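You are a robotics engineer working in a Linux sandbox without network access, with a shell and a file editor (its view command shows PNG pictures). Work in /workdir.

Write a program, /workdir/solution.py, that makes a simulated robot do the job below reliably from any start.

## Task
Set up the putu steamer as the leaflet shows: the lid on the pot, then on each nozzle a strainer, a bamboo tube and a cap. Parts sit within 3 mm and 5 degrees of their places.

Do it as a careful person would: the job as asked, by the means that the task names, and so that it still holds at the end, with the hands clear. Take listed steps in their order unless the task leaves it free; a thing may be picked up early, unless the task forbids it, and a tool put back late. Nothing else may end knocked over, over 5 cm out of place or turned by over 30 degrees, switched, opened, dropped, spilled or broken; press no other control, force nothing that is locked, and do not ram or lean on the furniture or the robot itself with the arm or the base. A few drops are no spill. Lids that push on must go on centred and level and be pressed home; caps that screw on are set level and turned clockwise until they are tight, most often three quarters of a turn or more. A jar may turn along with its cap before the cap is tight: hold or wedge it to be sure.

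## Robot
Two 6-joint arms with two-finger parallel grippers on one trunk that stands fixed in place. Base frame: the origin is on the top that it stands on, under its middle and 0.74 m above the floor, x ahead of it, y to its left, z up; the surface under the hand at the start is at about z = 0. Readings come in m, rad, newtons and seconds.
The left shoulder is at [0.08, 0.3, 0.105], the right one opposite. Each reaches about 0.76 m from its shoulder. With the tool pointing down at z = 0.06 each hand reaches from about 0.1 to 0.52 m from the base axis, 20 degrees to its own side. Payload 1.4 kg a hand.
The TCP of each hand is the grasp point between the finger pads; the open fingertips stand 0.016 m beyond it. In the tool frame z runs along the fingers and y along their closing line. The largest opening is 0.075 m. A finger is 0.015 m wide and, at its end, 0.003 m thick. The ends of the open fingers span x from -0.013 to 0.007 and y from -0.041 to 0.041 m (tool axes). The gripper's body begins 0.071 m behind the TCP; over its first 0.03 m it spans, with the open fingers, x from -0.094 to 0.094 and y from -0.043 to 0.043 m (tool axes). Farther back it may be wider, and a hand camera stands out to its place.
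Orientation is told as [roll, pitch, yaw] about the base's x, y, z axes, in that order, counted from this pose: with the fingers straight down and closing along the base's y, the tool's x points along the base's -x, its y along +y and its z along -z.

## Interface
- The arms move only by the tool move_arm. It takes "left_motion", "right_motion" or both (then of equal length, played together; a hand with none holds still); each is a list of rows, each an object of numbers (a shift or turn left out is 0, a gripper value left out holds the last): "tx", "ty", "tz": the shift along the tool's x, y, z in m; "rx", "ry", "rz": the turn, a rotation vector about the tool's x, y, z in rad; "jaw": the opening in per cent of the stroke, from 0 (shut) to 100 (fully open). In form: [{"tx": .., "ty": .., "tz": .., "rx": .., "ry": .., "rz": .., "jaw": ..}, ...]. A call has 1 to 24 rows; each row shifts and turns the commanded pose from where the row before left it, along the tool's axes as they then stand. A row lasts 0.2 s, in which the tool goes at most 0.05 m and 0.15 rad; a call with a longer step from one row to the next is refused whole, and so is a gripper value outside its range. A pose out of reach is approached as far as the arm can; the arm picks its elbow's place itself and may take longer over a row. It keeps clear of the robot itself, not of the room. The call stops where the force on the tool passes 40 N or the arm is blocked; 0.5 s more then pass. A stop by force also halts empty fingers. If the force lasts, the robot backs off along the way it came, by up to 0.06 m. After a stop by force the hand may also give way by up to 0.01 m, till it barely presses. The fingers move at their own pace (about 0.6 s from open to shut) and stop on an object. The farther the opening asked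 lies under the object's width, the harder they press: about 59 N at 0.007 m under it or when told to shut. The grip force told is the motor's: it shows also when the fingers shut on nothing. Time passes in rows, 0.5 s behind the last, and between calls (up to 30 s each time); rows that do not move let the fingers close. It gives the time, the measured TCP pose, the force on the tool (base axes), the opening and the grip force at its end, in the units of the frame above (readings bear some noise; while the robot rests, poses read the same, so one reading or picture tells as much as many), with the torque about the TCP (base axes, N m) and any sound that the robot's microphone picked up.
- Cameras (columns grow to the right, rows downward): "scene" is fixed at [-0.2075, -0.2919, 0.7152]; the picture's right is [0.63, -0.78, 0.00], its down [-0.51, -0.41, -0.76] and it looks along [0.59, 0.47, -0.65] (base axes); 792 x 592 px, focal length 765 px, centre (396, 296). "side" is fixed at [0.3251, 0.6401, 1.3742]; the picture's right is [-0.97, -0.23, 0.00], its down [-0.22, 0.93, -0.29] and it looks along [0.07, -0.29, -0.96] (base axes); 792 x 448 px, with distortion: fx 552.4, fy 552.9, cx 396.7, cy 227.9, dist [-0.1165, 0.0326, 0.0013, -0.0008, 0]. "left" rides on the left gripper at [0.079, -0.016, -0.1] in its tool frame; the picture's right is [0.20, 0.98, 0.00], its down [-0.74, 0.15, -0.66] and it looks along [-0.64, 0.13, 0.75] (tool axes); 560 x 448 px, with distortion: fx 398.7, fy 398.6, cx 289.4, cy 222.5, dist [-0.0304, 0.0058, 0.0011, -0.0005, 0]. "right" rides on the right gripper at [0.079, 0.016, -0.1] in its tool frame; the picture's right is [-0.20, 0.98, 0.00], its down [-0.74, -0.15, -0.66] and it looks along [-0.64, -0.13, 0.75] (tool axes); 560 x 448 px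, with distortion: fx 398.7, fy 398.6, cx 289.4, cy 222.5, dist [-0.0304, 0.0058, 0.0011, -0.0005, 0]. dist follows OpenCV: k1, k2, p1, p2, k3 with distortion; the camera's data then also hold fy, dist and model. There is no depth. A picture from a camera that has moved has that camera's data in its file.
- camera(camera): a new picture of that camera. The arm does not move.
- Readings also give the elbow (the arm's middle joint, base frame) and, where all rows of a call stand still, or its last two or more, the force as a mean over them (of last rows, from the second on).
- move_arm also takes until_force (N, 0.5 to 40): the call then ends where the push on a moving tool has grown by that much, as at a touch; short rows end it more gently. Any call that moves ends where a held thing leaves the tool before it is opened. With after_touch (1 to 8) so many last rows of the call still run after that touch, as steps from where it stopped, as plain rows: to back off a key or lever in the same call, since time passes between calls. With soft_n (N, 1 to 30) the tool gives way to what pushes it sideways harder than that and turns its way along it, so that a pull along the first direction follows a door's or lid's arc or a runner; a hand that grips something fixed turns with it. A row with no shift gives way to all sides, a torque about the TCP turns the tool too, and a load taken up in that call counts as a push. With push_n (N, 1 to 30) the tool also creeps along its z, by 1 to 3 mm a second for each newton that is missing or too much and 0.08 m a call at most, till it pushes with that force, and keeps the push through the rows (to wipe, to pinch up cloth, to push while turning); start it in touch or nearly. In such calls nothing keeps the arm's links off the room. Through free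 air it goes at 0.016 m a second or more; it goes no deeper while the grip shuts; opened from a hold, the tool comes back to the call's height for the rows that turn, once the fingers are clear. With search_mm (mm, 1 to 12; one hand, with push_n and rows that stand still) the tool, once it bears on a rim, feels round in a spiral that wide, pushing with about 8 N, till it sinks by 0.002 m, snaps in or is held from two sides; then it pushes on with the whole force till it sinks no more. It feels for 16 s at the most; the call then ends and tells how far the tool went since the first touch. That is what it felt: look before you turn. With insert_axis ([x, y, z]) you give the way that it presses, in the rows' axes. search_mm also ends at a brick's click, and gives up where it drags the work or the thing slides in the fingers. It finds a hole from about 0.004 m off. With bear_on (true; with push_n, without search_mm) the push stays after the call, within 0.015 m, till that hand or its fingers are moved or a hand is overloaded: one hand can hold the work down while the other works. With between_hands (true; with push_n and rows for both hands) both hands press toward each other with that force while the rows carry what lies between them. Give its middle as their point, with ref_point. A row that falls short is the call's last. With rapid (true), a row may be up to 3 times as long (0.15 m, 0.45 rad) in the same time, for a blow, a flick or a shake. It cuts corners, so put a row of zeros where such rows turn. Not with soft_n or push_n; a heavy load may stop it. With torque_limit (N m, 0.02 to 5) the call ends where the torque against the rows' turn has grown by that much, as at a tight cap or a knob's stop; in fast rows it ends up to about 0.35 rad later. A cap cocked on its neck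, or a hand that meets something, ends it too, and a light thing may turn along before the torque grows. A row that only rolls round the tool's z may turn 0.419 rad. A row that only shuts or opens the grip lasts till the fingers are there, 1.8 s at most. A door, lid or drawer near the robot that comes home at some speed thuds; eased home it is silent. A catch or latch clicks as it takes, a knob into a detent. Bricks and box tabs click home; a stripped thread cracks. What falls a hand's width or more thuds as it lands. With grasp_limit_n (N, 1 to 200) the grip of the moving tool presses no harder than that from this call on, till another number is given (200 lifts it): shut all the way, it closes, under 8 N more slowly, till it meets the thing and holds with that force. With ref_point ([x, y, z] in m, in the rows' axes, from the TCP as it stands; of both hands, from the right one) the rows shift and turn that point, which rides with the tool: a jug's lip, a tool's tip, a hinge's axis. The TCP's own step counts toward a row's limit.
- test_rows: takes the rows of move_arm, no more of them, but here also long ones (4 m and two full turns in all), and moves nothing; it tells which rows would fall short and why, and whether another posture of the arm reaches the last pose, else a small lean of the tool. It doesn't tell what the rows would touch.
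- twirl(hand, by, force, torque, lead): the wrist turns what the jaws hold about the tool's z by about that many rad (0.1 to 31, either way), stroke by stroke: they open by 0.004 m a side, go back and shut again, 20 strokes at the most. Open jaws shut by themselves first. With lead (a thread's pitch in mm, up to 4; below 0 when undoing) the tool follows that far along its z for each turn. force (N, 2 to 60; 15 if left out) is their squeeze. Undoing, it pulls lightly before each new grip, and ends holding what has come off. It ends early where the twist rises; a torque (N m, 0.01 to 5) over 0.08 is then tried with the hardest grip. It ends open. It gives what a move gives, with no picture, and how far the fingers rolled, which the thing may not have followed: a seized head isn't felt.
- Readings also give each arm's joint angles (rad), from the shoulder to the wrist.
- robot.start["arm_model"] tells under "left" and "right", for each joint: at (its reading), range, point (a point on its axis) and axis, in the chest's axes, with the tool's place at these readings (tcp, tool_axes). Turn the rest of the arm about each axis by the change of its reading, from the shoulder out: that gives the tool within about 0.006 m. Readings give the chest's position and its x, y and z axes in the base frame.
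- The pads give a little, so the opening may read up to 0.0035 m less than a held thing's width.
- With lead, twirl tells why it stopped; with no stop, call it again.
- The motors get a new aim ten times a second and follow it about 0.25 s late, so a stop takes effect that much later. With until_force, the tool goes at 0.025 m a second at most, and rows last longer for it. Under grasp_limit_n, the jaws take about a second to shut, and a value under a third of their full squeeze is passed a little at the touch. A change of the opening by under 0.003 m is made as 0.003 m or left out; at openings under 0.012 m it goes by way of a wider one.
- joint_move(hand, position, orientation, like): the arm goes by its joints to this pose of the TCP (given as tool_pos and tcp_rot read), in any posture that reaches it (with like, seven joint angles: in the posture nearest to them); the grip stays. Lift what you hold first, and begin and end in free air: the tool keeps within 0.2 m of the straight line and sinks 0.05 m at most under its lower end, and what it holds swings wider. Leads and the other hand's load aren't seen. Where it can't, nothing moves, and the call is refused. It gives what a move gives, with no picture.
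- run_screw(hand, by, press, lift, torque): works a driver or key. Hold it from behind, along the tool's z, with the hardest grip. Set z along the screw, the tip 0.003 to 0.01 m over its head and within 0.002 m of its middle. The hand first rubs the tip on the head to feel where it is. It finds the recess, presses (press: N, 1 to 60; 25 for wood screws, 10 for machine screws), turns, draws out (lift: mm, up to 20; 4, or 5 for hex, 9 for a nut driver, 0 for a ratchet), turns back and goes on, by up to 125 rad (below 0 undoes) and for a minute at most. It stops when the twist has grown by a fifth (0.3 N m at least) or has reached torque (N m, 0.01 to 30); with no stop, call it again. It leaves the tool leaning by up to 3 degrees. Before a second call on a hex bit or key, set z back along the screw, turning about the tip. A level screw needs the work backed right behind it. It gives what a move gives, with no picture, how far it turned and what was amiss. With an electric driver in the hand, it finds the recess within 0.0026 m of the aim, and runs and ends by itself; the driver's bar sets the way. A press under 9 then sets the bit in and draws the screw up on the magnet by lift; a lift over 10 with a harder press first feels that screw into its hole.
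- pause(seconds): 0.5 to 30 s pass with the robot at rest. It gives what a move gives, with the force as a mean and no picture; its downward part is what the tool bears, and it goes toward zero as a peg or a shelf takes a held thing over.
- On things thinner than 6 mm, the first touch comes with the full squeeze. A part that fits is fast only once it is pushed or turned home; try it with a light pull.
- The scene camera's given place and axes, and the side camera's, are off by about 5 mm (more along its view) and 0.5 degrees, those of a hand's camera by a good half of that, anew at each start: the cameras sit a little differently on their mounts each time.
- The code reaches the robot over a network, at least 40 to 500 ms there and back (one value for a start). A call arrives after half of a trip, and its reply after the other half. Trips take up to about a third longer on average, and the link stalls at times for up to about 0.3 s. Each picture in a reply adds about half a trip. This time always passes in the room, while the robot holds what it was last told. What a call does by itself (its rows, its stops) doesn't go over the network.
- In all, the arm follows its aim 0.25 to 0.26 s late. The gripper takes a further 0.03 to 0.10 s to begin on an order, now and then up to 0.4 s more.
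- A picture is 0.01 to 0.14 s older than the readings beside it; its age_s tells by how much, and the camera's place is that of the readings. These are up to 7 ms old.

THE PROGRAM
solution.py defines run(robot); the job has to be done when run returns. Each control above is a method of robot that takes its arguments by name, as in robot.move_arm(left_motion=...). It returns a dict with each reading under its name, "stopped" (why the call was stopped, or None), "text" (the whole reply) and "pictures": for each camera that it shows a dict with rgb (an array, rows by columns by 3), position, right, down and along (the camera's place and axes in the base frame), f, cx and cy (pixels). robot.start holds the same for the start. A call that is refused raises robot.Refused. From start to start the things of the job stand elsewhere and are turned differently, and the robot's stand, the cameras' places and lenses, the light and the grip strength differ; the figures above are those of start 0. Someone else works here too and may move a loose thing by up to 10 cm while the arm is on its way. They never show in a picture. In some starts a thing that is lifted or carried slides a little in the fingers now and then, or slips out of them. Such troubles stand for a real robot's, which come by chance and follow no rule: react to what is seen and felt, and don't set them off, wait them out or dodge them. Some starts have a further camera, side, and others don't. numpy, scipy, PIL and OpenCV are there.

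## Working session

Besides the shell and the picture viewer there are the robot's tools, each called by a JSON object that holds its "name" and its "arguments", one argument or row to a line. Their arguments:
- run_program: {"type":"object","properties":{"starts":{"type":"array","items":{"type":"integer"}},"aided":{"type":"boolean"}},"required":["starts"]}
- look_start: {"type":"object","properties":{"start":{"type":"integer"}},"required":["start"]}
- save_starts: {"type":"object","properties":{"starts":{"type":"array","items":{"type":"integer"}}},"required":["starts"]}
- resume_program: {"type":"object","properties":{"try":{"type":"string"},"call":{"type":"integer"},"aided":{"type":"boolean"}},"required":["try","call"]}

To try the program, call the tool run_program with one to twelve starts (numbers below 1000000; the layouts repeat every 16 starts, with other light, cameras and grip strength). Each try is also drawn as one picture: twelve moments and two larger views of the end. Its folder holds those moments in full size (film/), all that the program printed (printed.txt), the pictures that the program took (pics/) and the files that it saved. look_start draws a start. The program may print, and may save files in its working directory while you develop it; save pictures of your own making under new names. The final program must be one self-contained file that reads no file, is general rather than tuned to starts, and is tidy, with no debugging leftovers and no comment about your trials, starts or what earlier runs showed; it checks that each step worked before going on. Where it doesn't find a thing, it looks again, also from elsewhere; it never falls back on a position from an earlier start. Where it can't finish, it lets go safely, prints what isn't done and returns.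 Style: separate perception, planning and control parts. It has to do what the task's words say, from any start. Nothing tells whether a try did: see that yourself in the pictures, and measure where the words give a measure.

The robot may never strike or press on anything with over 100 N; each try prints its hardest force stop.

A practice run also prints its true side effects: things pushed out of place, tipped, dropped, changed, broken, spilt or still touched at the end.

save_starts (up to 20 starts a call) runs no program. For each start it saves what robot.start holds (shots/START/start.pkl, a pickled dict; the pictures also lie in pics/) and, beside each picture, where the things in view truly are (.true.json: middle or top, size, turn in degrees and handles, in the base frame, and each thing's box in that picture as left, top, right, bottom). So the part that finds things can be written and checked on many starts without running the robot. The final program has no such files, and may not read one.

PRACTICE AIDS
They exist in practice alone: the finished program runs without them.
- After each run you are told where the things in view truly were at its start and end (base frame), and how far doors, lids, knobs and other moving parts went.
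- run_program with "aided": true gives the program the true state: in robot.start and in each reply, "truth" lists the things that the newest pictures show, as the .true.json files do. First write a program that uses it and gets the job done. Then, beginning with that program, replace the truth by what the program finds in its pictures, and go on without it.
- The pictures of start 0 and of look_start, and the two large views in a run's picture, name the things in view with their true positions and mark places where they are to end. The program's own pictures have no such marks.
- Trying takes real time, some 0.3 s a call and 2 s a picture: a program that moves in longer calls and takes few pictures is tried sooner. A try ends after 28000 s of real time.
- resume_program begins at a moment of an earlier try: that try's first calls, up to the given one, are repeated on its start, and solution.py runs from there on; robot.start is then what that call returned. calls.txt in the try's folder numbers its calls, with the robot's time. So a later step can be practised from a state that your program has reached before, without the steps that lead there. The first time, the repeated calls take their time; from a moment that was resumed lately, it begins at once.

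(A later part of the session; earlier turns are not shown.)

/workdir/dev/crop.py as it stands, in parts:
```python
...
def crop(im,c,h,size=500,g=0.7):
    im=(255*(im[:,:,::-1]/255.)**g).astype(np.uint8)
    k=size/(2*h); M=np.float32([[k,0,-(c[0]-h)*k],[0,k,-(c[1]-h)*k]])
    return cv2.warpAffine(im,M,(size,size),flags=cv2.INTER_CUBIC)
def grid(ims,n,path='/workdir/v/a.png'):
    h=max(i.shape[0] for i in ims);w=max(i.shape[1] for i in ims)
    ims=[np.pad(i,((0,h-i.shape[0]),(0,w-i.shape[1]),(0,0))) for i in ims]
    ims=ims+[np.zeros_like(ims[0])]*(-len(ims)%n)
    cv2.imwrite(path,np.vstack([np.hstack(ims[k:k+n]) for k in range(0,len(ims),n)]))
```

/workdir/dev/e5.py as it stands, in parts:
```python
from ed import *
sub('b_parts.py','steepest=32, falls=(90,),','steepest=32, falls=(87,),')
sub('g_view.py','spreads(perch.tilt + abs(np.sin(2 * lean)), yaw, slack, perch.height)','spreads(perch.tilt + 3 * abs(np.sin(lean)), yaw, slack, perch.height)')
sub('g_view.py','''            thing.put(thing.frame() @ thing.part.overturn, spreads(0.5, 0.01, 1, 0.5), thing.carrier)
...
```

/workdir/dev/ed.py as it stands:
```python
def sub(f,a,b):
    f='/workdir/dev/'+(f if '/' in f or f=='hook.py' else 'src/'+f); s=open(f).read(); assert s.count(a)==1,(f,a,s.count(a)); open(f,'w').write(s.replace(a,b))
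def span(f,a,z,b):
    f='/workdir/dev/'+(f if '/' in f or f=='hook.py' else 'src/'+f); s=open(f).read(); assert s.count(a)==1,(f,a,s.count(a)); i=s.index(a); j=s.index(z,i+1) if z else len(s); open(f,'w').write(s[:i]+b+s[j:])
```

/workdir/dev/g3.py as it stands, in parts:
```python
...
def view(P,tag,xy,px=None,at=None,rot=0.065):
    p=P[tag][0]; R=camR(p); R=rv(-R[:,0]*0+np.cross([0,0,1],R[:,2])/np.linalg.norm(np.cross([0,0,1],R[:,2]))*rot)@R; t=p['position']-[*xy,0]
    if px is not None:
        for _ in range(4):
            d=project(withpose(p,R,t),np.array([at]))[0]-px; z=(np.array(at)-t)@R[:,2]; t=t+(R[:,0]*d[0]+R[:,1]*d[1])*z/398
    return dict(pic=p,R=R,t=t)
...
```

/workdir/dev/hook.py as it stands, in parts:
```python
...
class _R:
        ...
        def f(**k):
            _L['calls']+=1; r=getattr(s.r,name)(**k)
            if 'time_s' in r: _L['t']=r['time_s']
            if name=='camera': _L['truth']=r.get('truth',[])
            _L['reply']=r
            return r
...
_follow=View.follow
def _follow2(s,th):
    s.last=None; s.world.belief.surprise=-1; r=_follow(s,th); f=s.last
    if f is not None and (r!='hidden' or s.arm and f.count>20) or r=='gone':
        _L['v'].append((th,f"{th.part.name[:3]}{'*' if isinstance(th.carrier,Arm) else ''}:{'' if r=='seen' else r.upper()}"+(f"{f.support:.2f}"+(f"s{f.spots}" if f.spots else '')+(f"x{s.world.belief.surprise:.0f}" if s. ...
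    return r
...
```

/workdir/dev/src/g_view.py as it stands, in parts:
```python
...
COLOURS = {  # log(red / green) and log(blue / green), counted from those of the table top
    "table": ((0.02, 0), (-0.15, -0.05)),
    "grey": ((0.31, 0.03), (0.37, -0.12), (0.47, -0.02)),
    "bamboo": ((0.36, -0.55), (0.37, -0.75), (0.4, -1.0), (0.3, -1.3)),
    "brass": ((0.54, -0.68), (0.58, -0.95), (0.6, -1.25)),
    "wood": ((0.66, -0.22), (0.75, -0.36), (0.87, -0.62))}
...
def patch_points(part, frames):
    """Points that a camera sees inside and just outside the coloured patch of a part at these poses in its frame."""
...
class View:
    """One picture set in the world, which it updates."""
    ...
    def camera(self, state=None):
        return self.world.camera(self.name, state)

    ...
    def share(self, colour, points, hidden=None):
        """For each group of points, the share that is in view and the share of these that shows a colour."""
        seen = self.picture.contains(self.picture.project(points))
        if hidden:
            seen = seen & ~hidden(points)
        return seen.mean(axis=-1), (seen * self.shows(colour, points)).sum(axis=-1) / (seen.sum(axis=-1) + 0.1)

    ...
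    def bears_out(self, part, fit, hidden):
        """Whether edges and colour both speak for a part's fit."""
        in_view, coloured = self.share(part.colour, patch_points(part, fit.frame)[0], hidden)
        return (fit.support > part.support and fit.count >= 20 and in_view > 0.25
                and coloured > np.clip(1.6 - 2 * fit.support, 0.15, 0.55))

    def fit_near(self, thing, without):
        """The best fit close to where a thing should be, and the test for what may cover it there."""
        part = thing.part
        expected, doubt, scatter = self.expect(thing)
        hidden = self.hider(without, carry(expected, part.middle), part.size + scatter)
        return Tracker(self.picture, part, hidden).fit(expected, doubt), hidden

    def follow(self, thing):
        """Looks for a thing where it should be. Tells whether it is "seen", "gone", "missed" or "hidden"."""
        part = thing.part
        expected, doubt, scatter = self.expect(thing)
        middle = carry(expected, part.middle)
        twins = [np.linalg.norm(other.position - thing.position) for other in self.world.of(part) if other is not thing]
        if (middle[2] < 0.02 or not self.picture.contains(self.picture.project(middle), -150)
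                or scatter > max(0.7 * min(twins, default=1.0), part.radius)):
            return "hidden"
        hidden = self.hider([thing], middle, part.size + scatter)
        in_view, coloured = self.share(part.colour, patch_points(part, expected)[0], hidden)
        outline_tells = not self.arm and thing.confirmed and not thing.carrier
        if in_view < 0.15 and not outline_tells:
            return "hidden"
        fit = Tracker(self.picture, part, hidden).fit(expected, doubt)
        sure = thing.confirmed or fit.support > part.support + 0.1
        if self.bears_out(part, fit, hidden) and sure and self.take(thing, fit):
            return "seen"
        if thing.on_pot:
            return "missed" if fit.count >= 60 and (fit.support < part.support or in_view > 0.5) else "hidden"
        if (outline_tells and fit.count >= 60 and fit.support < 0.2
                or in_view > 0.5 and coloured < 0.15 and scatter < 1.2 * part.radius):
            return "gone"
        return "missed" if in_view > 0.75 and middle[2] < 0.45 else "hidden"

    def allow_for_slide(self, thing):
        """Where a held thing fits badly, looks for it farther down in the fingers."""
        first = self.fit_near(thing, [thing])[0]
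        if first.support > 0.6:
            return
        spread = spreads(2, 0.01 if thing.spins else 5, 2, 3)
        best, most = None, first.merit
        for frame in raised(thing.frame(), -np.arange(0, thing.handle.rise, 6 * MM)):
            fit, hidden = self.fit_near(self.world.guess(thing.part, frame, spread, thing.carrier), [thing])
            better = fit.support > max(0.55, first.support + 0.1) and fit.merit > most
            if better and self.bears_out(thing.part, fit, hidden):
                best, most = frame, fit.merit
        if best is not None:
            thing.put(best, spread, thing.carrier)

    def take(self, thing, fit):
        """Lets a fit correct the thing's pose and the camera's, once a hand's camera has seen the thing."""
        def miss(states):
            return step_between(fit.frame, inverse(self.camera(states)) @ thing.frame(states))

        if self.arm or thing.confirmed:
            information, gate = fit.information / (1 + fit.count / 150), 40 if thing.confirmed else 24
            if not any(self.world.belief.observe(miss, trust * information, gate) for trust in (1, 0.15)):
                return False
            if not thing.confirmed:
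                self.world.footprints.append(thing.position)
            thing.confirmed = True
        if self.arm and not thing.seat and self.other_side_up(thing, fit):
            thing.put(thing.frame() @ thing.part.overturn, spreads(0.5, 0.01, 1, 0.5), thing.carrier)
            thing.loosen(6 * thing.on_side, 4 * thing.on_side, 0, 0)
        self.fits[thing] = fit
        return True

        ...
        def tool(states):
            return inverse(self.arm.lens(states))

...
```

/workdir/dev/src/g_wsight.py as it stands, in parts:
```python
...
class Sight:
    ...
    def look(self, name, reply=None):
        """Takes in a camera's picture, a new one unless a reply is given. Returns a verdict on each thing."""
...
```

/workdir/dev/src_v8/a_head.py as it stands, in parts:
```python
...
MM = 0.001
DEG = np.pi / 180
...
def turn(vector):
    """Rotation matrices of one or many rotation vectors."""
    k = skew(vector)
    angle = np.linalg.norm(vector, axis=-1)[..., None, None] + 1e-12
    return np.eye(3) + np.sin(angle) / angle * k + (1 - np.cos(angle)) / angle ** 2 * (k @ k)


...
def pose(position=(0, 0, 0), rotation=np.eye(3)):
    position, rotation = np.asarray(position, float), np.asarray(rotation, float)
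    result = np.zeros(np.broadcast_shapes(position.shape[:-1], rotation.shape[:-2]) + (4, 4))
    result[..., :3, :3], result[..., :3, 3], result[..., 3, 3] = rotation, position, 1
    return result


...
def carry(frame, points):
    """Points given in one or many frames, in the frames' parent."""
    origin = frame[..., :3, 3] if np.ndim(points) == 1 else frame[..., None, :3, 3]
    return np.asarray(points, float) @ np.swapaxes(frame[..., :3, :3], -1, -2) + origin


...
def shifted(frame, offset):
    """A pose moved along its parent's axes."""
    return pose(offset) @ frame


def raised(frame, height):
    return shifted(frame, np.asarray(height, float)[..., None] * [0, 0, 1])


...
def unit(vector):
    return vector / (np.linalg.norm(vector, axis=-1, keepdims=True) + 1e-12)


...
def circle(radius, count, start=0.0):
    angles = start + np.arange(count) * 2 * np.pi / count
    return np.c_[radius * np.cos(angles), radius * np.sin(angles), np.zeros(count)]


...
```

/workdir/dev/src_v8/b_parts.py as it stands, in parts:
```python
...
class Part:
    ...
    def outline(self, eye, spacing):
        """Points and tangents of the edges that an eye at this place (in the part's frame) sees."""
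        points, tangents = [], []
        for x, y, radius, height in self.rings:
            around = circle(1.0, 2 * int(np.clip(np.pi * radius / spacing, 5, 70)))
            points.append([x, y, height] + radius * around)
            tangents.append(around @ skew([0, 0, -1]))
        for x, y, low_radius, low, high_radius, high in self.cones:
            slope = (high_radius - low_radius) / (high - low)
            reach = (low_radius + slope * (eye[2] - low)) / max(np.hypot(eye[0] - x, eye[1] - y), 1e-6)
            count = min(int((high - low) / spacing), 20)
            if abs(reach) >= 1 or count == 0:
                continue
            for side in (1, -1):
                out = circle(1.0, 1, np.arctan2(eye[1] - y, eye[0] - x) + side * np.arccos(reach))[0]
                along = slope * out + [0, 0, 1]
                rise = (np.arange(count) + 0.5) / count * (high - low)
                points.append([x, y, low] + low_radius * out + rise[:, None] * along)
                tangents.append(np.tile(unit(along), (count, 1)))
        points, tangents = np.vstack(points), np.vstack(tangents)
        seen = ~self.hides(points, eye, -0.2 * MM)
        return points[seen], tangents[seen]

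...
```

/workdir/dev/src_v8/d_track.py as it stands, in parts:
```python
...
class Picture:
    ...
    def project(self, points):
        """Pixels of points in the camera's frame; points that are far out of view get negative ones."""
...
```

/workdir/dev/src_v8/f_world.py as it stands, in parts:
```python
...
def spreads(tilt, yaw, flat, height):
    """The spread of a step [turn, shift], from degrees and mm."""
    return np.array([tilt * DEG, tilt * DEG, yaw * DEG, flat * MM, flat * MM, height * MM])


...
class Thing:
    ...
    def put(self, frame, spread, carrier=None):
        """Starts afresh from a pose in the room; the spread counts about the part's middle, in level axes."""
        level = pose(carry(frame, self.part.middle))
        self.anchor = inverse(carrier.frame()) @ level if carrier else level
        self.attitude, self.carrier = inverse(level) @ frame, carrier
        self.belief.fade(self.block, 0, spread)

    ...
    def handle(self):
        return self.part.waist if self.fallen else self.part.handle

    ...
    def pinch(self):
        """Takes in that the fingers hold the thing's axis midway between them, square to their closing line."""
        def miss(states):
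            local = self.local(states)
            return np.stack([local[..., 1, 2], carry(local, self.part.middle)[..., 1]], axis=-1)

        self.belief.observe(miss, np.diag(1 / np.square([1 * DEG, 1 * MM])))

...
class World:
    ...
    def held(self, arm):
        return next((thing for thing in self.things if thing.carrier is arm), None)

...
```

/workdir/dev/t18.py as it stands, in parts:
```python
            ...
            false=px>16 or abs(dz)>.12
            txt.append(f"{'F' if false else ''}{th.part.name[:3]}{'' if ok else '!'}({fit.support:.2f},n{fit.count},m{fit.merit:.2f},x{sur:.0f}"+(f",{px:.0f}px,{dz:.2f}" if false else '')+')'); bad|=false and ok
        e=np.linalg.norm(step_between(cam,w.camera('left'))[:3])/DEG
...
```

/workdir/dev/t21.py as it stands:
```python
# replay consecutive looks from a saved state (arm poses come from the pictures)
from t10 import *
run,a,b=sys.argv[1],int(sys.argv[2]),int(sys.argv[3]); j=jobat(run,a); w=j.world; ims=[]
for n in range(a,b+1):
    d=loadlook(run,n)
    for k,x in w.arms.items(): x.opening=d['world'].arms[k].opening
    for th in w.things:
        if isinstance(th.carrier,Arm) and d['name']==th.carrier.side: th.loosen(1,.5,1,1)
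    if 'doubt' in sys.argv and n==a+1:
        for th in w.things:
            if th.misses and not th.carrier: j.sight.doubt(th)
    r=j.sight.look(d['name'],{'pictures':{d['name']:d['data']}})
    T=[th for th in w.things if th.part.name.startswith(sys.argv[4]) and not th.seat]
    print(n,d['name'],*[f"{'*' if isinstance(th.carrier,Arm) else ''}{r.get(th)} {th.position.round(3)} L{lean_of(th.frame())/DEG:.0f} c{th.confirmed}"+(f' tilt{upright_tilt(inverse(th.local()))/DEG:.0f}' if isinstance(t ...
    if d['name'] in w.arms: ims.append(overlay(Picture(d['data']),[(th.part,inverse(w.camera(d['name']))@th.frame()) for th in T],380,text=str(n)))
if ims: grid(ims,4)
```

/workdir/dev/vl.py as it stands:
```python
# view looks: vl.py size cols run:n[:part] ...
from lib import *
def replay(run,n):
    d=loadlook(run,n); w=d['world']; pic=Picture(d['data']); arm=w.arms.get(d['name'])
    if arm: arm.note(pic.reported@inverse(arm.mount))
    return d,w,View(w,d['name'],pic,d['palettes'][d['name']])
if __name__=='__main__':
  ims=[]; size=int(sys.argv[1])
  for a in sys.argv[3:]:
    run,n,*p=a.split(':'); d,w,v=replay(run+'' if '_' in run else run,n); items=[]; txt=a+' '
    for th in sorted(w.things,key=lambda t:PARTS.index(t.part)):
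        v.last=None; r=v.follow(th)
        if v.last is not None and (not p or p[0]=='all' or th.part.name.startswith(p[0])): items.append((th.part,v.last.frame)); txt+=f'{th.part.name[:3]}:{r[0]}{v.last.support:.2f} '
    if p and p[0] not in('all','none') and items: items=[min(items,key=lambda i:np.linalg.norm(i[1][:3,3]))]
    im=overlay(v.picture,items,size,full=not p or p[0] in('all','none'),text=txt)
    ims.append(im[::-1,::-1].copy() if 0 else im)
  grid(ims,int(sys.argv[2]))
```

View /workdir/v/a.png

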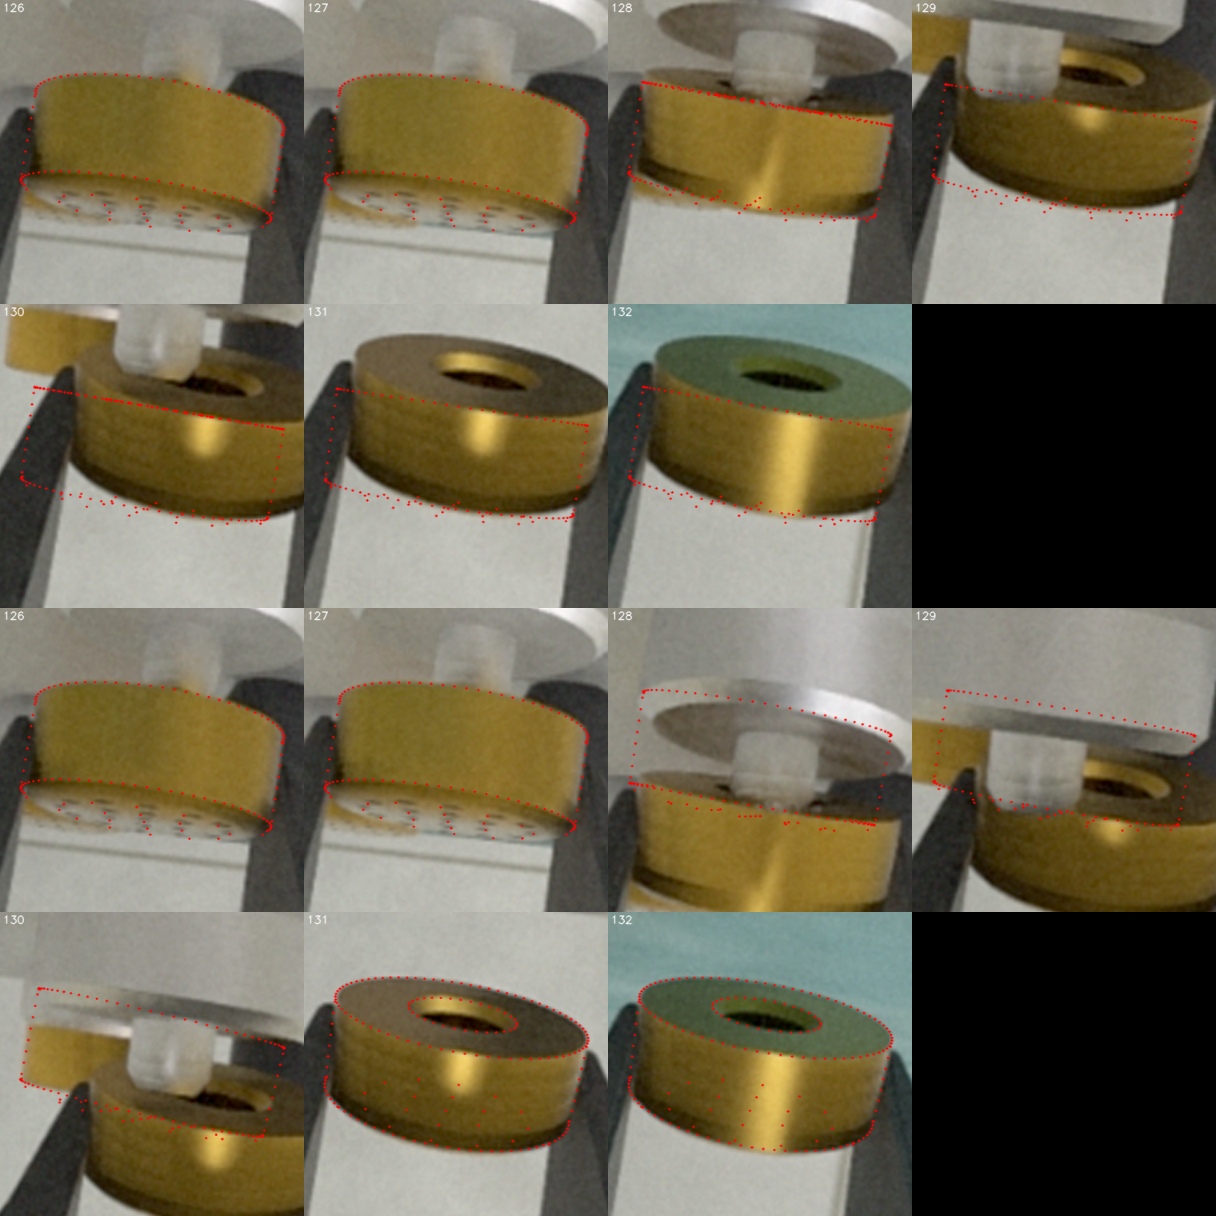

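```bash
cd /workdir/dev; python - <<'E'
from ed import *
span('g_view.py','    def allow_for_slide','    def take(self','''    def allow_for_slide(self, thing):
        """Where a held thing fits badly, looks for it farther down in the fingers, and tipped between them."""
        part, first = thing.part, self.fit_near(thing, [thing])[0]
        if first.support > 0.6 or first.spots:
            return
        spread = spreads(3.5, 0.01 if thing.spins else 5, 2, 3)
        middle = carry(thing.frame(), part.middle)
        tips = turn(DEG * np.arange(-28, 29, 14)[:, None, None] * thing.carrier.tool()[:3, 1])
        frames = raised(pose(middle, tips) @ shifted(thing.frame(), -middle), -np.arange(0, thing.handle.rise, 6 * MM))
        best = first
        for frame in frames.reshape(-1, 4, 4):
            guess = self.world.guess(part, frame, spread, thing.carrier)
            guess.pinch()
            fit, hidden = self.fit_near(guess, [thing])
            better = fit.support > max(0.55, first.support + 0.1) and fit.merit > best.merit
            if better and self.bears_out(part, fit, hidden):
                best = fit
        if best is not first:
            thing.put(self.camera() @ best.frame, spread, thing.carrier)
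            thing.pinch()

''')
sub('./t21.py',"""for th in T])
    if d['name']""","""for th in T],[round(f.support,2) for f in [LAST.get(th) for th in T] if f],f'{time.process_time()-t0:.1f}s')
    if d['name']""")
sub('./t21.py',"    r=j.sight.look(","    t0=time.process_time(); r=j.sight.look(")
sub('./t21.py',"run,a,b=","""LAST={}; _f=View.follow
def _f2(s,th):
    s.last=None; r=_f(s,th); LAST[th]=s.last; return r
View.follow=_f2
run,a,b=""")
E
python t21.py 023.113 126 132 str; cp ../v/a.png ../v/b.png;  python t21.py 024.145 153 155 str;python -c "
import cv2,numpy as np
a=cv2.imread('../v/a.png');b=cv2.imread('../v/b.png');a=np.pad(a,((0,0),(0,b.shape[1]-a.shape[1]),(0,0)));cv2.imwrite('../v/a.png',cv2.resize(np.vstack([b,a]),None,fx=.8,fy=.8))"
```

```text
126 left *seen [0.345 0.191 0.102] L0 cTrue tilt45 [0.77] 0.7s
127 left *seen [0.346 0.192 0.101] L0 cTrue tilt45 [0.77] 0.6s
128 left *seen [0.342 0.191 0.095] L12 cTrue tilt59 [0.52] 2.6s
129 left *seen [0.362 0.196 0.09 ] L13 cTrue tilt74 [0.77] 2.5s
130 left *seen [0.355 0.196 0.093] L15 cTrue tilt74 [0.69] 0.7s
131 left *seen [0.354 0.196 0.12 ] L15 cTrue tilt74 [0.82] 0.7s
132 left *seen [0.712 0.196 0.017] L24 cTrue tilt74 [0.83] 0.3s
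153 left *seen [0.73  0.197 0.018] L1 cTrue tilt49 [0.67] 2.1s
154 left *seen [0.746 0.196 0.026] L10 cTrue tilt60 [0.52] 2.3s
155 left *seen [0.746 0.195 0.013] L10 cTrue tilt60 [0.52] 1.8s
```

View /workdir/v/a.png

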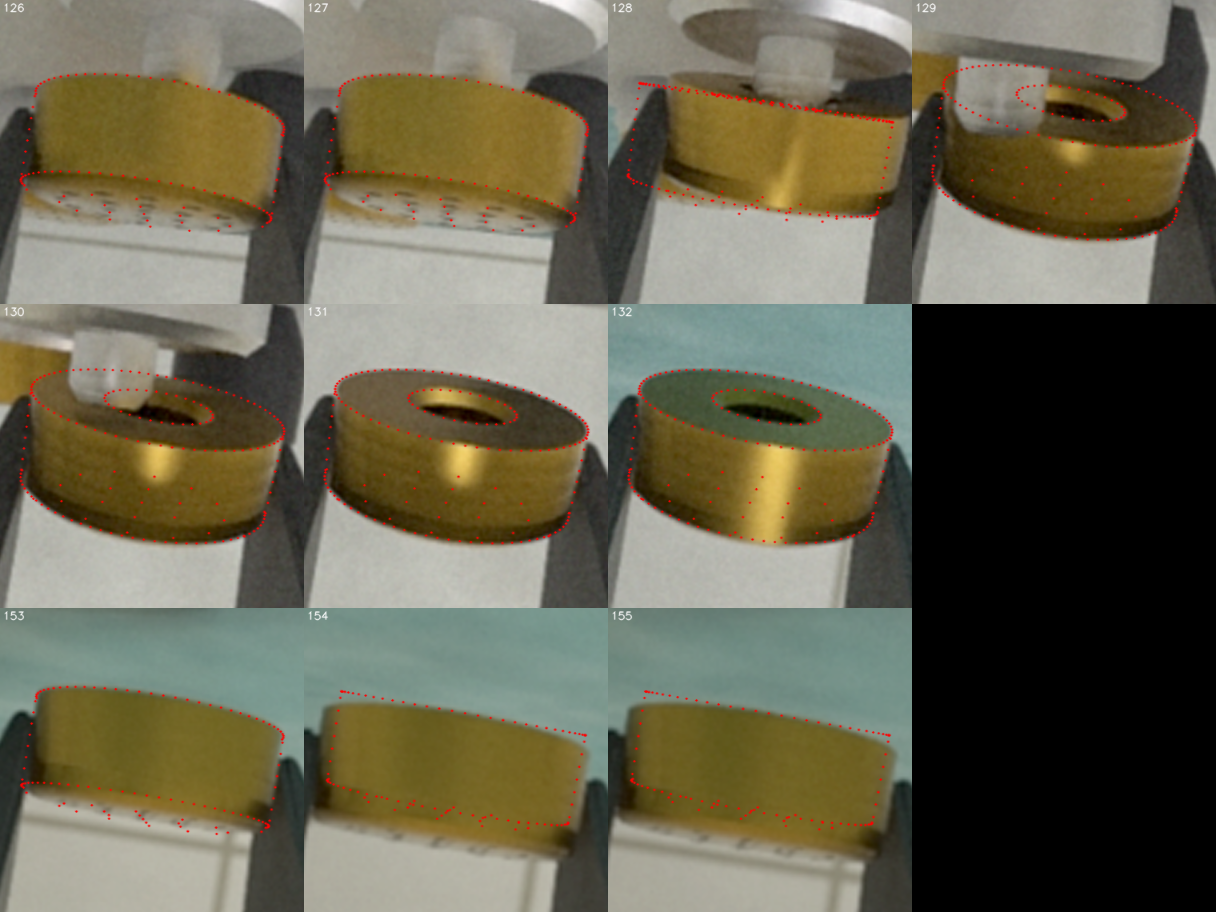

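```bash
cd /workdir/runs; grep -H -E "\*:(MISSED|GONE)" 01[5-9]*/log.txt 02*/log.txt | sed -E 's/log.txt://' | awk '{printf "%s %s ",$1,$2; for(i=3;i<=NF;i++) if($i ~ /\*/) printf "%s ",$i; print ""}' | head -80; ls -d */looks | wc -l; df -h /workdir | tail -1
```

```text
016_start65/ #110 str*:MISSED0.71x44[-10 str*:0.71[-10 
016_start65/ #112 str*:MISSED0.45[-5 str*:0.64[-5 
016_start65/ #113 str*:MISSED0.47[13 str*:0.52x17[13 
019_start104/ #135 str*:MISSED0.79x49[-5 str*:0.72[-5 
019_start105/ #21 lid*:MISSED0.19 lid*:MISSED0.30 lid*:MISSED0.38 
019_start105/ #22 lid*:MISSED0.34 lid*:MISSED0.34 lid*:MISSED0.34 
020_start24/ #64 tub*:MISSED0.18 tub*:MISSED0.25 tub*:MISSED0.40 
020_start24/ #104 str*:MISSED0.47[-7 str*:0.96[-7 
020_start27/ #100 str*:MISSED0.53 str*:MISSED0.53 str*:MISSED0.63 
020_start27/ #355 tub*:MISSED0.90x44 tub*:MISSED0.43 tub*:MISSED0.43 
020_start27/ #356 tub*:MISSED0.39 tub*:MISSED0.39 tub*:MISSED0.39 
020_start31/ #75 tub*:MISSED0.24 tub*:MISSED0.29 tub*:MISSED0.32 
020_start31/ #102 tub*:MISSED0.23[-4 tub*:0.56x16[-4 
020_start31/ #103 tub*:MISSED0.07[11 tub*:0.47x24[11 
020_start31/ #133 str*:MISSED0.44[7 str*:0.53[7 
020_start31/ #152 str*:MISSED0.92s19x327[9 str*:0.90s19x17[9 
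020_start31/ #169 str*:MISSED0.70s19x225[9 str*:0.68s19[9 
020_start31/ #170 str*:MISSED0.90s16x144[8 str*:0.92s16[8 
023_start113/ #114 str*:MISSED0.68 str*:MISSED0.51 str*:MISSED0.50 
023_start113/ #115 str*:MISSED0.55 str*:MISSED0.55 str*:MISSED0.55 
023_start113/ #116 str*:MISSED0.73 str*:MISSED0.73 str*:MISSED0.73 
023_start113/ #128 str*:MISSED0.44 str*:0.56 
023_start113/ #130 str*:MISSED0.39 str*:MISSED0.40 str*:MISSED0.38 
023_start113/ #131 str*:MISSED0.72 str*:MISSED0.72 str*:MISSED0.72 
023_start113/ #132 str*:MISSED0.39 str*:0.54 
024_start124/ #65 str*:MISSED0.30 str*:0.54 
024_start126/ #21 lid*:MISSED0.71x69 lid*:MISSED0.41 lid*:MISSED0.38 
024_start129/ #107 str*:MISSED0.30s10 str*:MISSED0.30s10 str*:MISSED0.30s10 
024_start145/ #153 str*:MISSED0.58 str*:0.52 
74
/dev/vda        252G   22G   60G  27% /
```

```bash
cd /workdir/dev; cat > t22.py <<'E'
from vl import *
ims=[]
for a in sys.argv[1:]:
    run,n=a.split(':'); d,w,v=replay(run,n); th=w.held(v.arm)
    fit,hidden=v.fit_near(th,[th]); P=patch_points(th.part,fit.frame)[0]
    px=np.rint(v.picture.project(P)).astype(int); cl=[list(COLOURS)[v.classes[y,x]] for x,y in px]
    print(a,f'{fit.support:.2f}',fit.count,v.share(th.part.colour,P,hidden),collections.Counter(cl))
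    im=v.picture.rgb.copy()
    for (x,y),c in zip(px,cl): cv2.circle(im,(int(x),int(y)),2,{'brass':(255,255,0),'bamboo':(0,255,0),'grey':(255,255,255),'table':(0,0,255),'wood':(255,0,0)}[c],-1)
    ims.append(crop(im,px.mean(0),90,380))
grid(ims,3)
E
python t22.py 023.113:114 023.113:116 024.145:153 024.145:154 024.129:107 024.145:163
```

```text
023.113:114 0.54 124 (np.float64(1.0), np.float64(0.37383177570093457)) Counter({'table': 10, 'brass': 9, 'bamboo': 6, 'grey': 6, 'wood': 1})
023.113:116 0.73 95 (np.float64(0.90625), np.float64(0.0)) Counter({'grey': 29, 'table': 3})
024.145:153 0.58 133 (np.float64(0.96875), np.float64(0.4180064308681672)) Counter({'grey': 18, 'brass': 12, 'bamboo': 2})
024.145:154 0.50 199 (np.float64(1.0), np.float64(0.9968847352024922)) Counter({'brass': 32})
024.129:107 0.30 94 (np.float64(0.875), np.float64(0.39145907473309605)) Counter({'grey': 18, 'brass': 11, 'bamboo': 2, 'wood': 1})
024.145:163 0.80 104 (np.float64(1.0), np.float64(0.6386292834890965)) Counter({'brass': 20, 'grey': 11, 'bamboo': 1})
```

View /workdir/v/a.png

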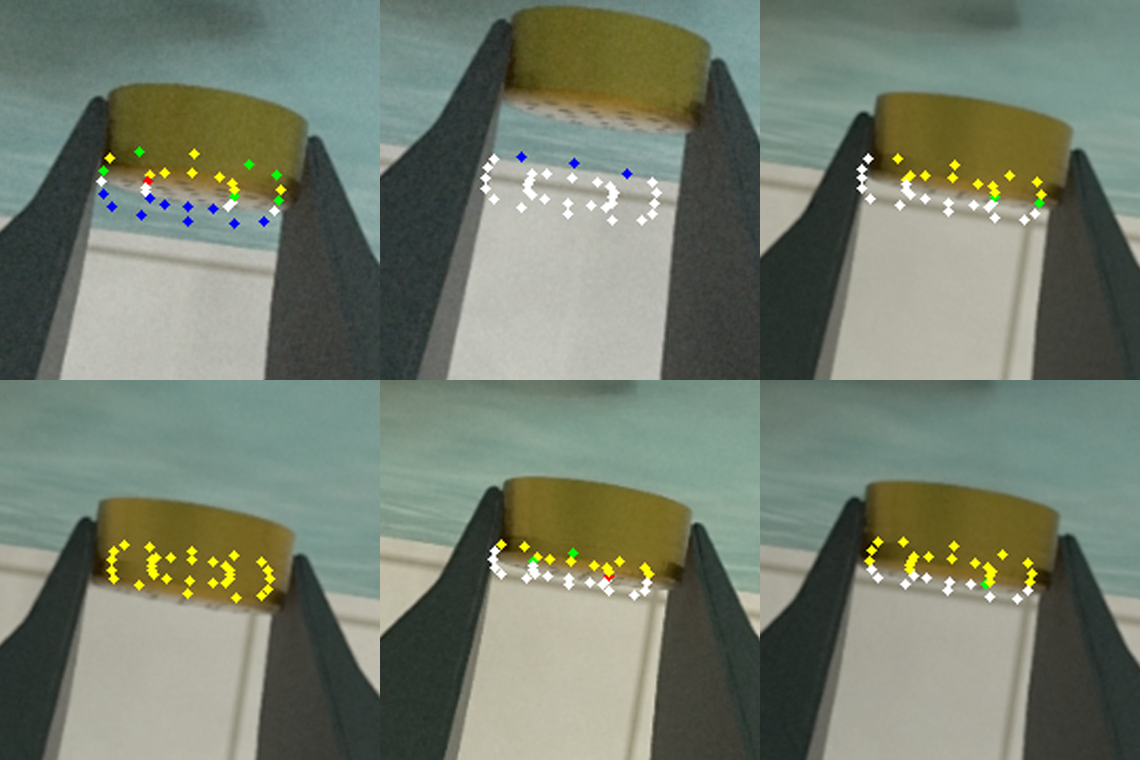

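```bash
cd /workdir/dev; python - <<'E'
from ed import *
sub('g_view.py','''    def follow(self, thing):
        """Looks for a thing where it should be. Tells whether it is "seen", "gone", "missed" or "hidden"."""''','''    def follow(self, thing, least_support=0.0):
        """Looks for a thing where it should be. Tells whether it is "seen", "gone", "missed" or "hidden"."""''')
sub('g_view.py',"sure = thing.confirmed or fit.support > part.support + 0.1","sure = fit.support > (least_support if thing.confirmed else part.support + 0.1)")
sub('g_wsight.py',"""                    thing.pinch()
                verdict = view.follow(thing)""","""                    thing.pinch()
                verdict = view.follow(thing, 0.6 if held else 0.0)""")
sub('b_parts.py',"""            around = circle(1.0, 2 * int(np.clip(np.pi * radius / spacing, 5, 70)))
""","""            around = circle(1.0, 2 * int(np.clip(np.pi * radius / spacing, 5, 70)))
            sight = unit(eye - [x, y, height])
            if abs(sight[2]) < 0.03:
                around = around[around @ sight > 0]  # seen edge-on, its far half coincides with its near half
""")
sub('hook.py',"""def _follow2(s,th):
    s.last=None; s.world.belief.surprise=-1; r=_follow(s,th); f=s.last""","""def _follow2(s,th,*a):
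    s.last=None; s.world.belief.surprise=-1; r=_follow(s,th,*a); f=s.last""")
sub('./t21.py',"""def _f2(s,th):
    s.last=None; r=_f(s,th)""","""def _f2(s,th,*a):
    s.last=None; r=_f(s,th,*a)""")
E
python t21.py 023.113 126 132 str; cp ../v/a.png ../v/b.png; python t21.py 023.113 114 116 str;python t21.py 024.129 107 108 str; python t21.py 024.126 21 23 lid; python t21.py 019.105 21 22 lid; python t21.py 020.24 64 65 tub;  python t21.py 020.27 355 356 tub; python t21.py 020.31 75 76 tub; python t21.py 020.31 102 103 tub; python t21.py 016.65 110 113 str; python t21.py 024.145 153 155 str;python -c "
import cv2,numpy as np
a=cv2.imread('../v/a.png');b=cv2.imread('../v/b.png');a=np.pad(a,((0,0),(0,b.shape[1]-a.shape[1]),(0,0)));cv2.imwrite('../v/a.png',cv2.resize(np.vstack([b,a]),None,fx=.8,fy=.8))"
```

```text
126 left *seen [0.345 0.191 0.102] L0 cTrue tilt45 [0.77] 0.6s
127 left *seen [0.346 0.192 0.101] L0 cTrue tilt45 [0.77] 0.7s
128 left *seen [0.347 0.192 0.092] L18 cTrue tilt64 [0.57] 2.6s
129 left *seen [0.362 0.196 0.09 ] L13 cTrue tilt74 [0.77] 2.0s
130 left *seen [0.355 0.196 0.093] L15 cTrue tilt74 [0.69] 0.7s
131 left *seen [0.354 0.196 0.12 ] L15 cTrue tilt74 [0.81] 0.7s
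132 left *seen [0.712 0.196 0.017] L24 cTrue tilt74 [0.83] 0.3s
114 left *missed [0.699 0.194 0.019] L0 cTrue tilt45 [0.77] 2.7s
115 left *missed [0.7   0.193 0.032] L0 cTrue tilt45 [0.47] 1.0s
116 left *missed [0.697 0.194 0.014] L0 cTrue tilt45 [0.49] 1.4s
107 left *seen [0.724 0.191 0.023] L3 cTrue tilt48 [0.63] 0.5s
108 left *seen [0.571 0.135 0.022] L2 cTrue tilt49 [0.61] 0.3s
21 left *seen [0.382 0.192 0.089] L0 cTrue tilt50 [0.69] 1.1s
22 left *seen [0.38  0.193 0.112] L1 cTrue tilt50 [0.69] 1.0s
23 left *seen [0.714 0.353 0.016] L1 cTrue tilt50 [0.68] 1.0s
21 left *seen [0.281 0.235 0.082] L1 cTrue tilt40 [0.73] 8.9s
22 left *seen [0.669 0.324 0.006] L0 cTrue tilt40 [0.78] 0.7s
64 left *seen [ 0.518  0.15  -0.001] L29 cTrue tilt57 hidden [ 0.057  0.085 -0.   ] L0 cTrue hidden [0.172 0.023 0.   ] L0 cTrue [0.84] 10.9s
65 left *hidden [0.455 0.165 0.01 ] L41 cTrue tilt57 hidden [ 0.057  0.085 -0.   ] L0 cTrue hidden [0.172 0.023 0.   ] L0 cTrue [0.27] 7.7s
355 left *seen [0.389 0.163 0.103] L0 cTrue tilt42 [0.88] 0.9s
356 left *seen [ 0.392 -0.05   0.018] L6 cTrue tilt42 [0.88] 0.4s
75 left seen [0.581 0.275 0.   ] L0 cTrue hidden [ 0.296 -0.042 -0.   ] L0 cTrue *seen [ 0.372  0.18  -0.   ] L4 cTrue tilt31 [0.81, 0.72] 10.7s
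76 left hidden [0.581 0.275 0.   ] L0 cTrue hidden [ 0.296 -0.042 -0.   ] L0 cTrue *missed [ 0.286  0.193 -0.032] L20 cTrue tilt31 [0.15] 11.1s
102 left *seen [0.257 0.371 0.102] L3 cTrue tilt38 [0.76] 10.7s
103 left *seen [0.262 0.383 0.096] L12 cTrue tilt64 [0.83] 10.9s
110 left *seen [0.34  0.193 0.099] L2 cTrue tilt53 [0.7] 0.6s
111 left *seen [0.359 0.19  0.093] L9 cTrue tilt70 [0.74] 2.1s
112 left *seen [0.354 0.194 0.095] L12 cTrue tilt70 [0.79] 0.5s
113 left *seen [0.352 0.2   0.107] L12 cTrue tilt70 [0.8] 0.5s
153 left *seen [0.73  0.197 0.018] L1 cTrue tilt49 [0.67] 1.5s
154 left *missed [0.731 0.197 0.034] L1 cTrue tilt49 [0.53] 1.8s
155 left *missed [0.73  0.196 0.022] L1 cTrue tilt49 [0.56] 2.2s
```

View /workdir/v/a.png

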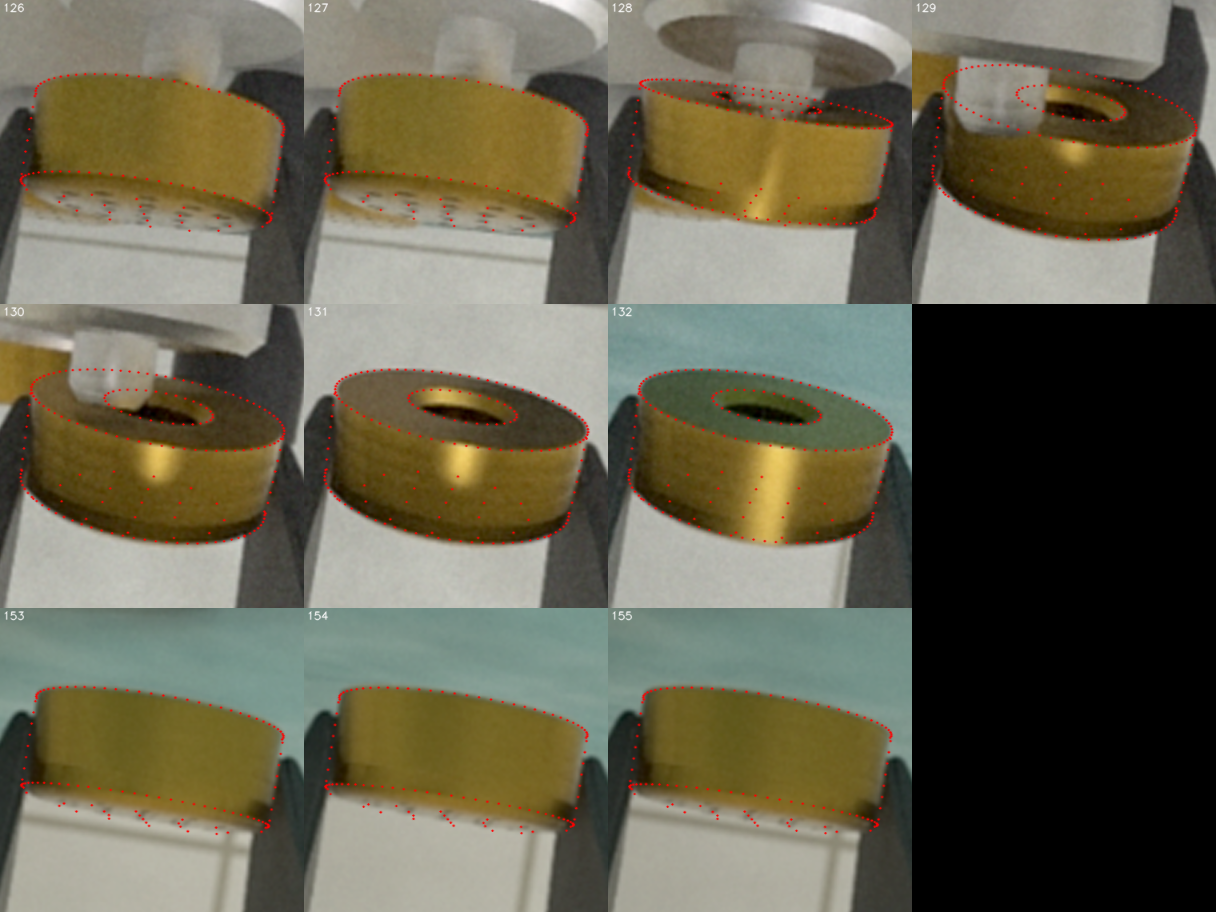

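```bash
cd /workdir/runs; grep -H -E "HIDDEN[0-9.s]+x" 019*/log.txt 02[1-4]*/log.txt | grep -v "022_" | sed -E 's/log.txt://' | awk '{printf "%s %s %s ",$1,$2,$3; for(i=4;i<=NF;i++) if($i ~ /HIDDEN[0-9.s]+x/) printf "%s ",$i; print ""}' | head -60; echo; grep -n -A14 "^rake" 024_start145/log.txt | cut -c1-150 | head -70
```

```text
019_start107/ #27 left lid*:HIDDEN0.70x80 
021_start27/ #33 left pot:HIDDEN0.82x236 
021_start27/ #34 left pot:HIDDEN0.67x92 
021_start27/ #41 left pot:HIDDEN0.86x177 
021_start27/ #42 left cap:HIDDEN0.74x47 
021_start27/ #46 left tub:HIDDEN0.81x76 
024_start145/ #23 left lid:HIDDEN0.79x139 
024_start145/ #24 left lid:HIDDEN0.81x142 

30:rake lid[0.734 -0.061 -0.000] (cpu 19)
31-    c21 45s l m1 at[188.2 137.5 132.4] t-4 err[0.3 -0.5 0.2] F[1 -0 -0] gap0.0 
32-    c22 50s l m20 at[446.5 50.7 116.1] t25 err[-3.1 0.7 1.3] F[-1 1 -1] gap0.0 
33-    c23 55s l m20 at[686.0 -17.0 61.1] t0 err[-1.4 0.3 2.6] F[-2 1 -1] gap0.0 
34-  #16 left c24 0.2s lid:0.78
35-    c25 57s l m4 at[688.3 -17.9 63.0] t-0 err[0.6 0.4 3.9] F[-3 1 -0] gap0.0 
36-  #17 left c26 0.1s lid:0.78
37-    c27 58s l m4 at[688.4 -17.2 62.4] t-0 err[0.7 1.2 3.1] F[1 -1 1] gap0.0 
38-    c28 60s l m4 at[687.9 -17.5 60.8] t-0 err[0.3 1.0 1.6] F[1 -0 0] gap0.0 
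39-    c29 63s l m12 at[691.0 -20.6 35.9] t-0 err[3.8 -1.7 13.7] F[-1 1 1] gap0.0 
40-    c30 67s l m19 at[656.5 -1.0 39.2] t-0 err[8.0 -4.8 16.8] F[1 -0 1] gap0.0 
41-    c31 70s l m9 at[648.0 4.4 60.0] t-0 err[-0.9 0.2 -9.3] F[0 1 -0] gap0.0 
42-  #18 scene c32 0.5s tub:0.71 tub:0.79 tub:0.80 cap:0.74 cap:0.75 cap:0.64 str:0.95
43-  #19 side c33 0.5s pot:0.92 tub:0.66 tub:0.73 tub:0.76 cap:0.76 cap:0.77 str:0.89 str:0.94 NEW:lid[0.72 -0.05 0.00]
44-    c34 75s l m15 at[621.5 52.8 82.1] t34 err[-1.1 -2.8 -1.9] F[-0 0 0] gap75.0 
--
51:rake lid[0.719 -0.052 -0.000] (cpu 24)
52-    c39 84s l m1 at[570.6 90.1 125.8] t32 err[-1.2 -0.3 0.0] F[1 -0 -1] gap0.0 
53-    c40 88s l m15 at[604.8 37.3 114.0] t31 err[-1.1 1.4 1.4] F[-0 0 1] gap0.0 
54-    c41 91s l m15 at[671.4 -12.2 65.0] t0 err[1.1 2.4 4.0] F[-1 1 -0] gap0.0 
55-  #23 left c42 0.3s lid:HIDDEN0.79x139
56-    c43 94s l m4 at[671.0 -12.1 62.2] t0 err[1.2 2.7 1.8] F[1 0 1] gap0.0 
57-  #24 left c44 0.4s lid:HIDDEN0.81x142
58-    c45 96s l m4 at[669.6 -12.8 59.5] t-0 err[-0.2 2.0 -0.9] F[1 0 0] gap0.0 
59-    c46 97s l m4 at[669.7 -14.1 61.6] t0 err[-0.1 0.7 1.2] F[-1 1 0] gap0.0 
60-    c47 100s l m12 at[672.4 -16.0 36.8] t-0 err[2.7 -1.2 13.3] F[0 0 1] gap0.0 
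61-    c48 104s l m18 at[637.9 3.4 34.7] t-0 err[7.1 -4.3 11.2] F[1 -0 -0] gap0.0 
62-    c49 107s l m9 at[631.2 6.8 64.0] t-0 err[0.3 -1.0 -6.4] F[1 0 -1] gap0.0 
63-  #25 scene c50 0.7s tub:0.72 tub:0.76 tub:0.81 cap:0.75 cap:0.76 cap:0.66 str:0.98
64-  #26 side c51 0.9s pot:0.92 tub:0.71 tub:0.70 tub:0.75 cap:0.75 cap:0.76 str:0.84 str:0.94 NEW:lid[0.71 -0.04 0.00]
65-    c52 114s l m18 at[447.1 53.2 137.3] t19 err[-0.2 -0.6 -2.5] F[1 -0 1] gap75.0 
--
97:rake lid[0.710 -0.040 -0.000] (cpu 40)
98-    c76 166s l m1 at[230.8 294.0 236.1] t30 err[-0.7 -1.1 0.2] F[0 1 -0] gap0.0 
99-    c77 170s l m15 at[494.5 176.1 227.6] t26 err[-3.9 1.4 0.5] F[-0 0 -0] gap0.0 
100-    c78 174s l m15 at[660.2 -4.6 65.2] t0 err[-0.8 1.0 3.4] F[-1 0 -0] gap0.0 
101-  #39 left c79 0.3s lid:0.82
102-    c80 176s l m4 at[660.4 -5.0 65.3] t0 err[-0.5 1.1 3.6] F[-1 0 1] gap0.0 
103-  #40 left c81 0.2s lid:0.81
104-    c82 178s l m4 at[661.0 -4.5 64.6] t0 err[-0.1 1.3 2.9] F[-0 -1 0] gap0.0 
105-    c83 180s l m4 at[660.6 -5.8 61.5] t0 err[-0.3 0.3 -0.2] F[-0 0 -0] gap0.0 
106-    c84 183s l m12 at[663.6 -8.4 35.4] t-0 err[3.1 -1.8 10.7] F[-1 1 2] gap0.0 
107-    c85 187s l m18 at[631.7 4.3 40.8] t-1 err[13.4 -5.3 16.0] F[4 -2 0] gap0.0 
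108-    c86 189s l m10 at[618.6 9.9 64.7] t0 err[-0.3 0.1 -7.0] F[-0 -0 0] gap0.0 
109-  #41 scene c87 0.9s pot:0.86 tub:0.69 tub:0.79 tub:0.81 cap:0.73 cap:0.77 cap:0.65 str:0.98
110-  #42 side c88 0.9s pot:0.91 tub:0.65 tub:0.72 tub:0.73 cap:0.76 cap:0.77 str:0.94 str:0.89
111-    c89 196s l m14 at[550.4 56.7 107.9] t27 err[-0.7 -0.3 -4.9] F[-1 -0 -1] gap75.0 
--
384:rake strainer[0.765 0.185 0.000] (cpu 95)
385-    c313 509s l m1 at[432.1 250.4 138.5] t15 err[1.3 0.6 0.6] F[-2 0 -1] gap0.0 
386-    c314 513s l m15 at[626.2 249.3 140.2] t31 err[-3.1 -0.2 2.6] F[-2 1 -0] gap0.0 
387-    c315 516s l m15 at[775.3 185.8 44.2] t0 err[-0.1 1.9 2.7] F[-8 1 -1] gap0.0 
388-  #142 left c316 0.1s str:0.93s19
389-    c317 518s l m4 at[775.2 185.4 45.3] t0 err[-0.9 1.3 3.9] F[-3 1 0] gap0.0 
390-  #143 left c318 0.1s str:0.92s19
391-    c319 520s l m4 at[775.8 185.2 44.4] t0 err[-0.3 0.9 3.1] F[-0 -1 0] gap0.0 
392-    c320 521s l m4 at[776.3 184.8 44.1] t0 err[0.1 0.7 2.9] F[1 -0 -0] gap0.0 
393-    c321 523s l m4 at[775.8 185.0 38.7] t0 err[-0.4 1.0 -2.6] F[-4 1 0] gap0.0 
394-    c322 524s l m4 at[776.3 183.5 40.8] t0 err[0.1 -0.2 -0.4] F[-1 0 1] gap0.0 
395-    c323 527s l m10 at[777.0 183.3 19.1] t-0 err[0.9 -0.6 6.9] F[-2 1 2] gap0.0 
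396-    c324 531s l m17 at[741.5 194.7 20.9] t-2 err[7.8 -4.9 8.9] F[3 -1 -0] gap0.0 
397-    c325 533s l m8 at[734.8 197.0 43.2] t-1 err[0.8 -2.9 -8.0] F[0 0 -2] gap0.0 
398-  #144 scene c326 0.2s lid:0.76 tub:0.78 tub:0.80 tub:0.80 cap:0.75 cap:0.71 cap:0.65 str:0.88
```

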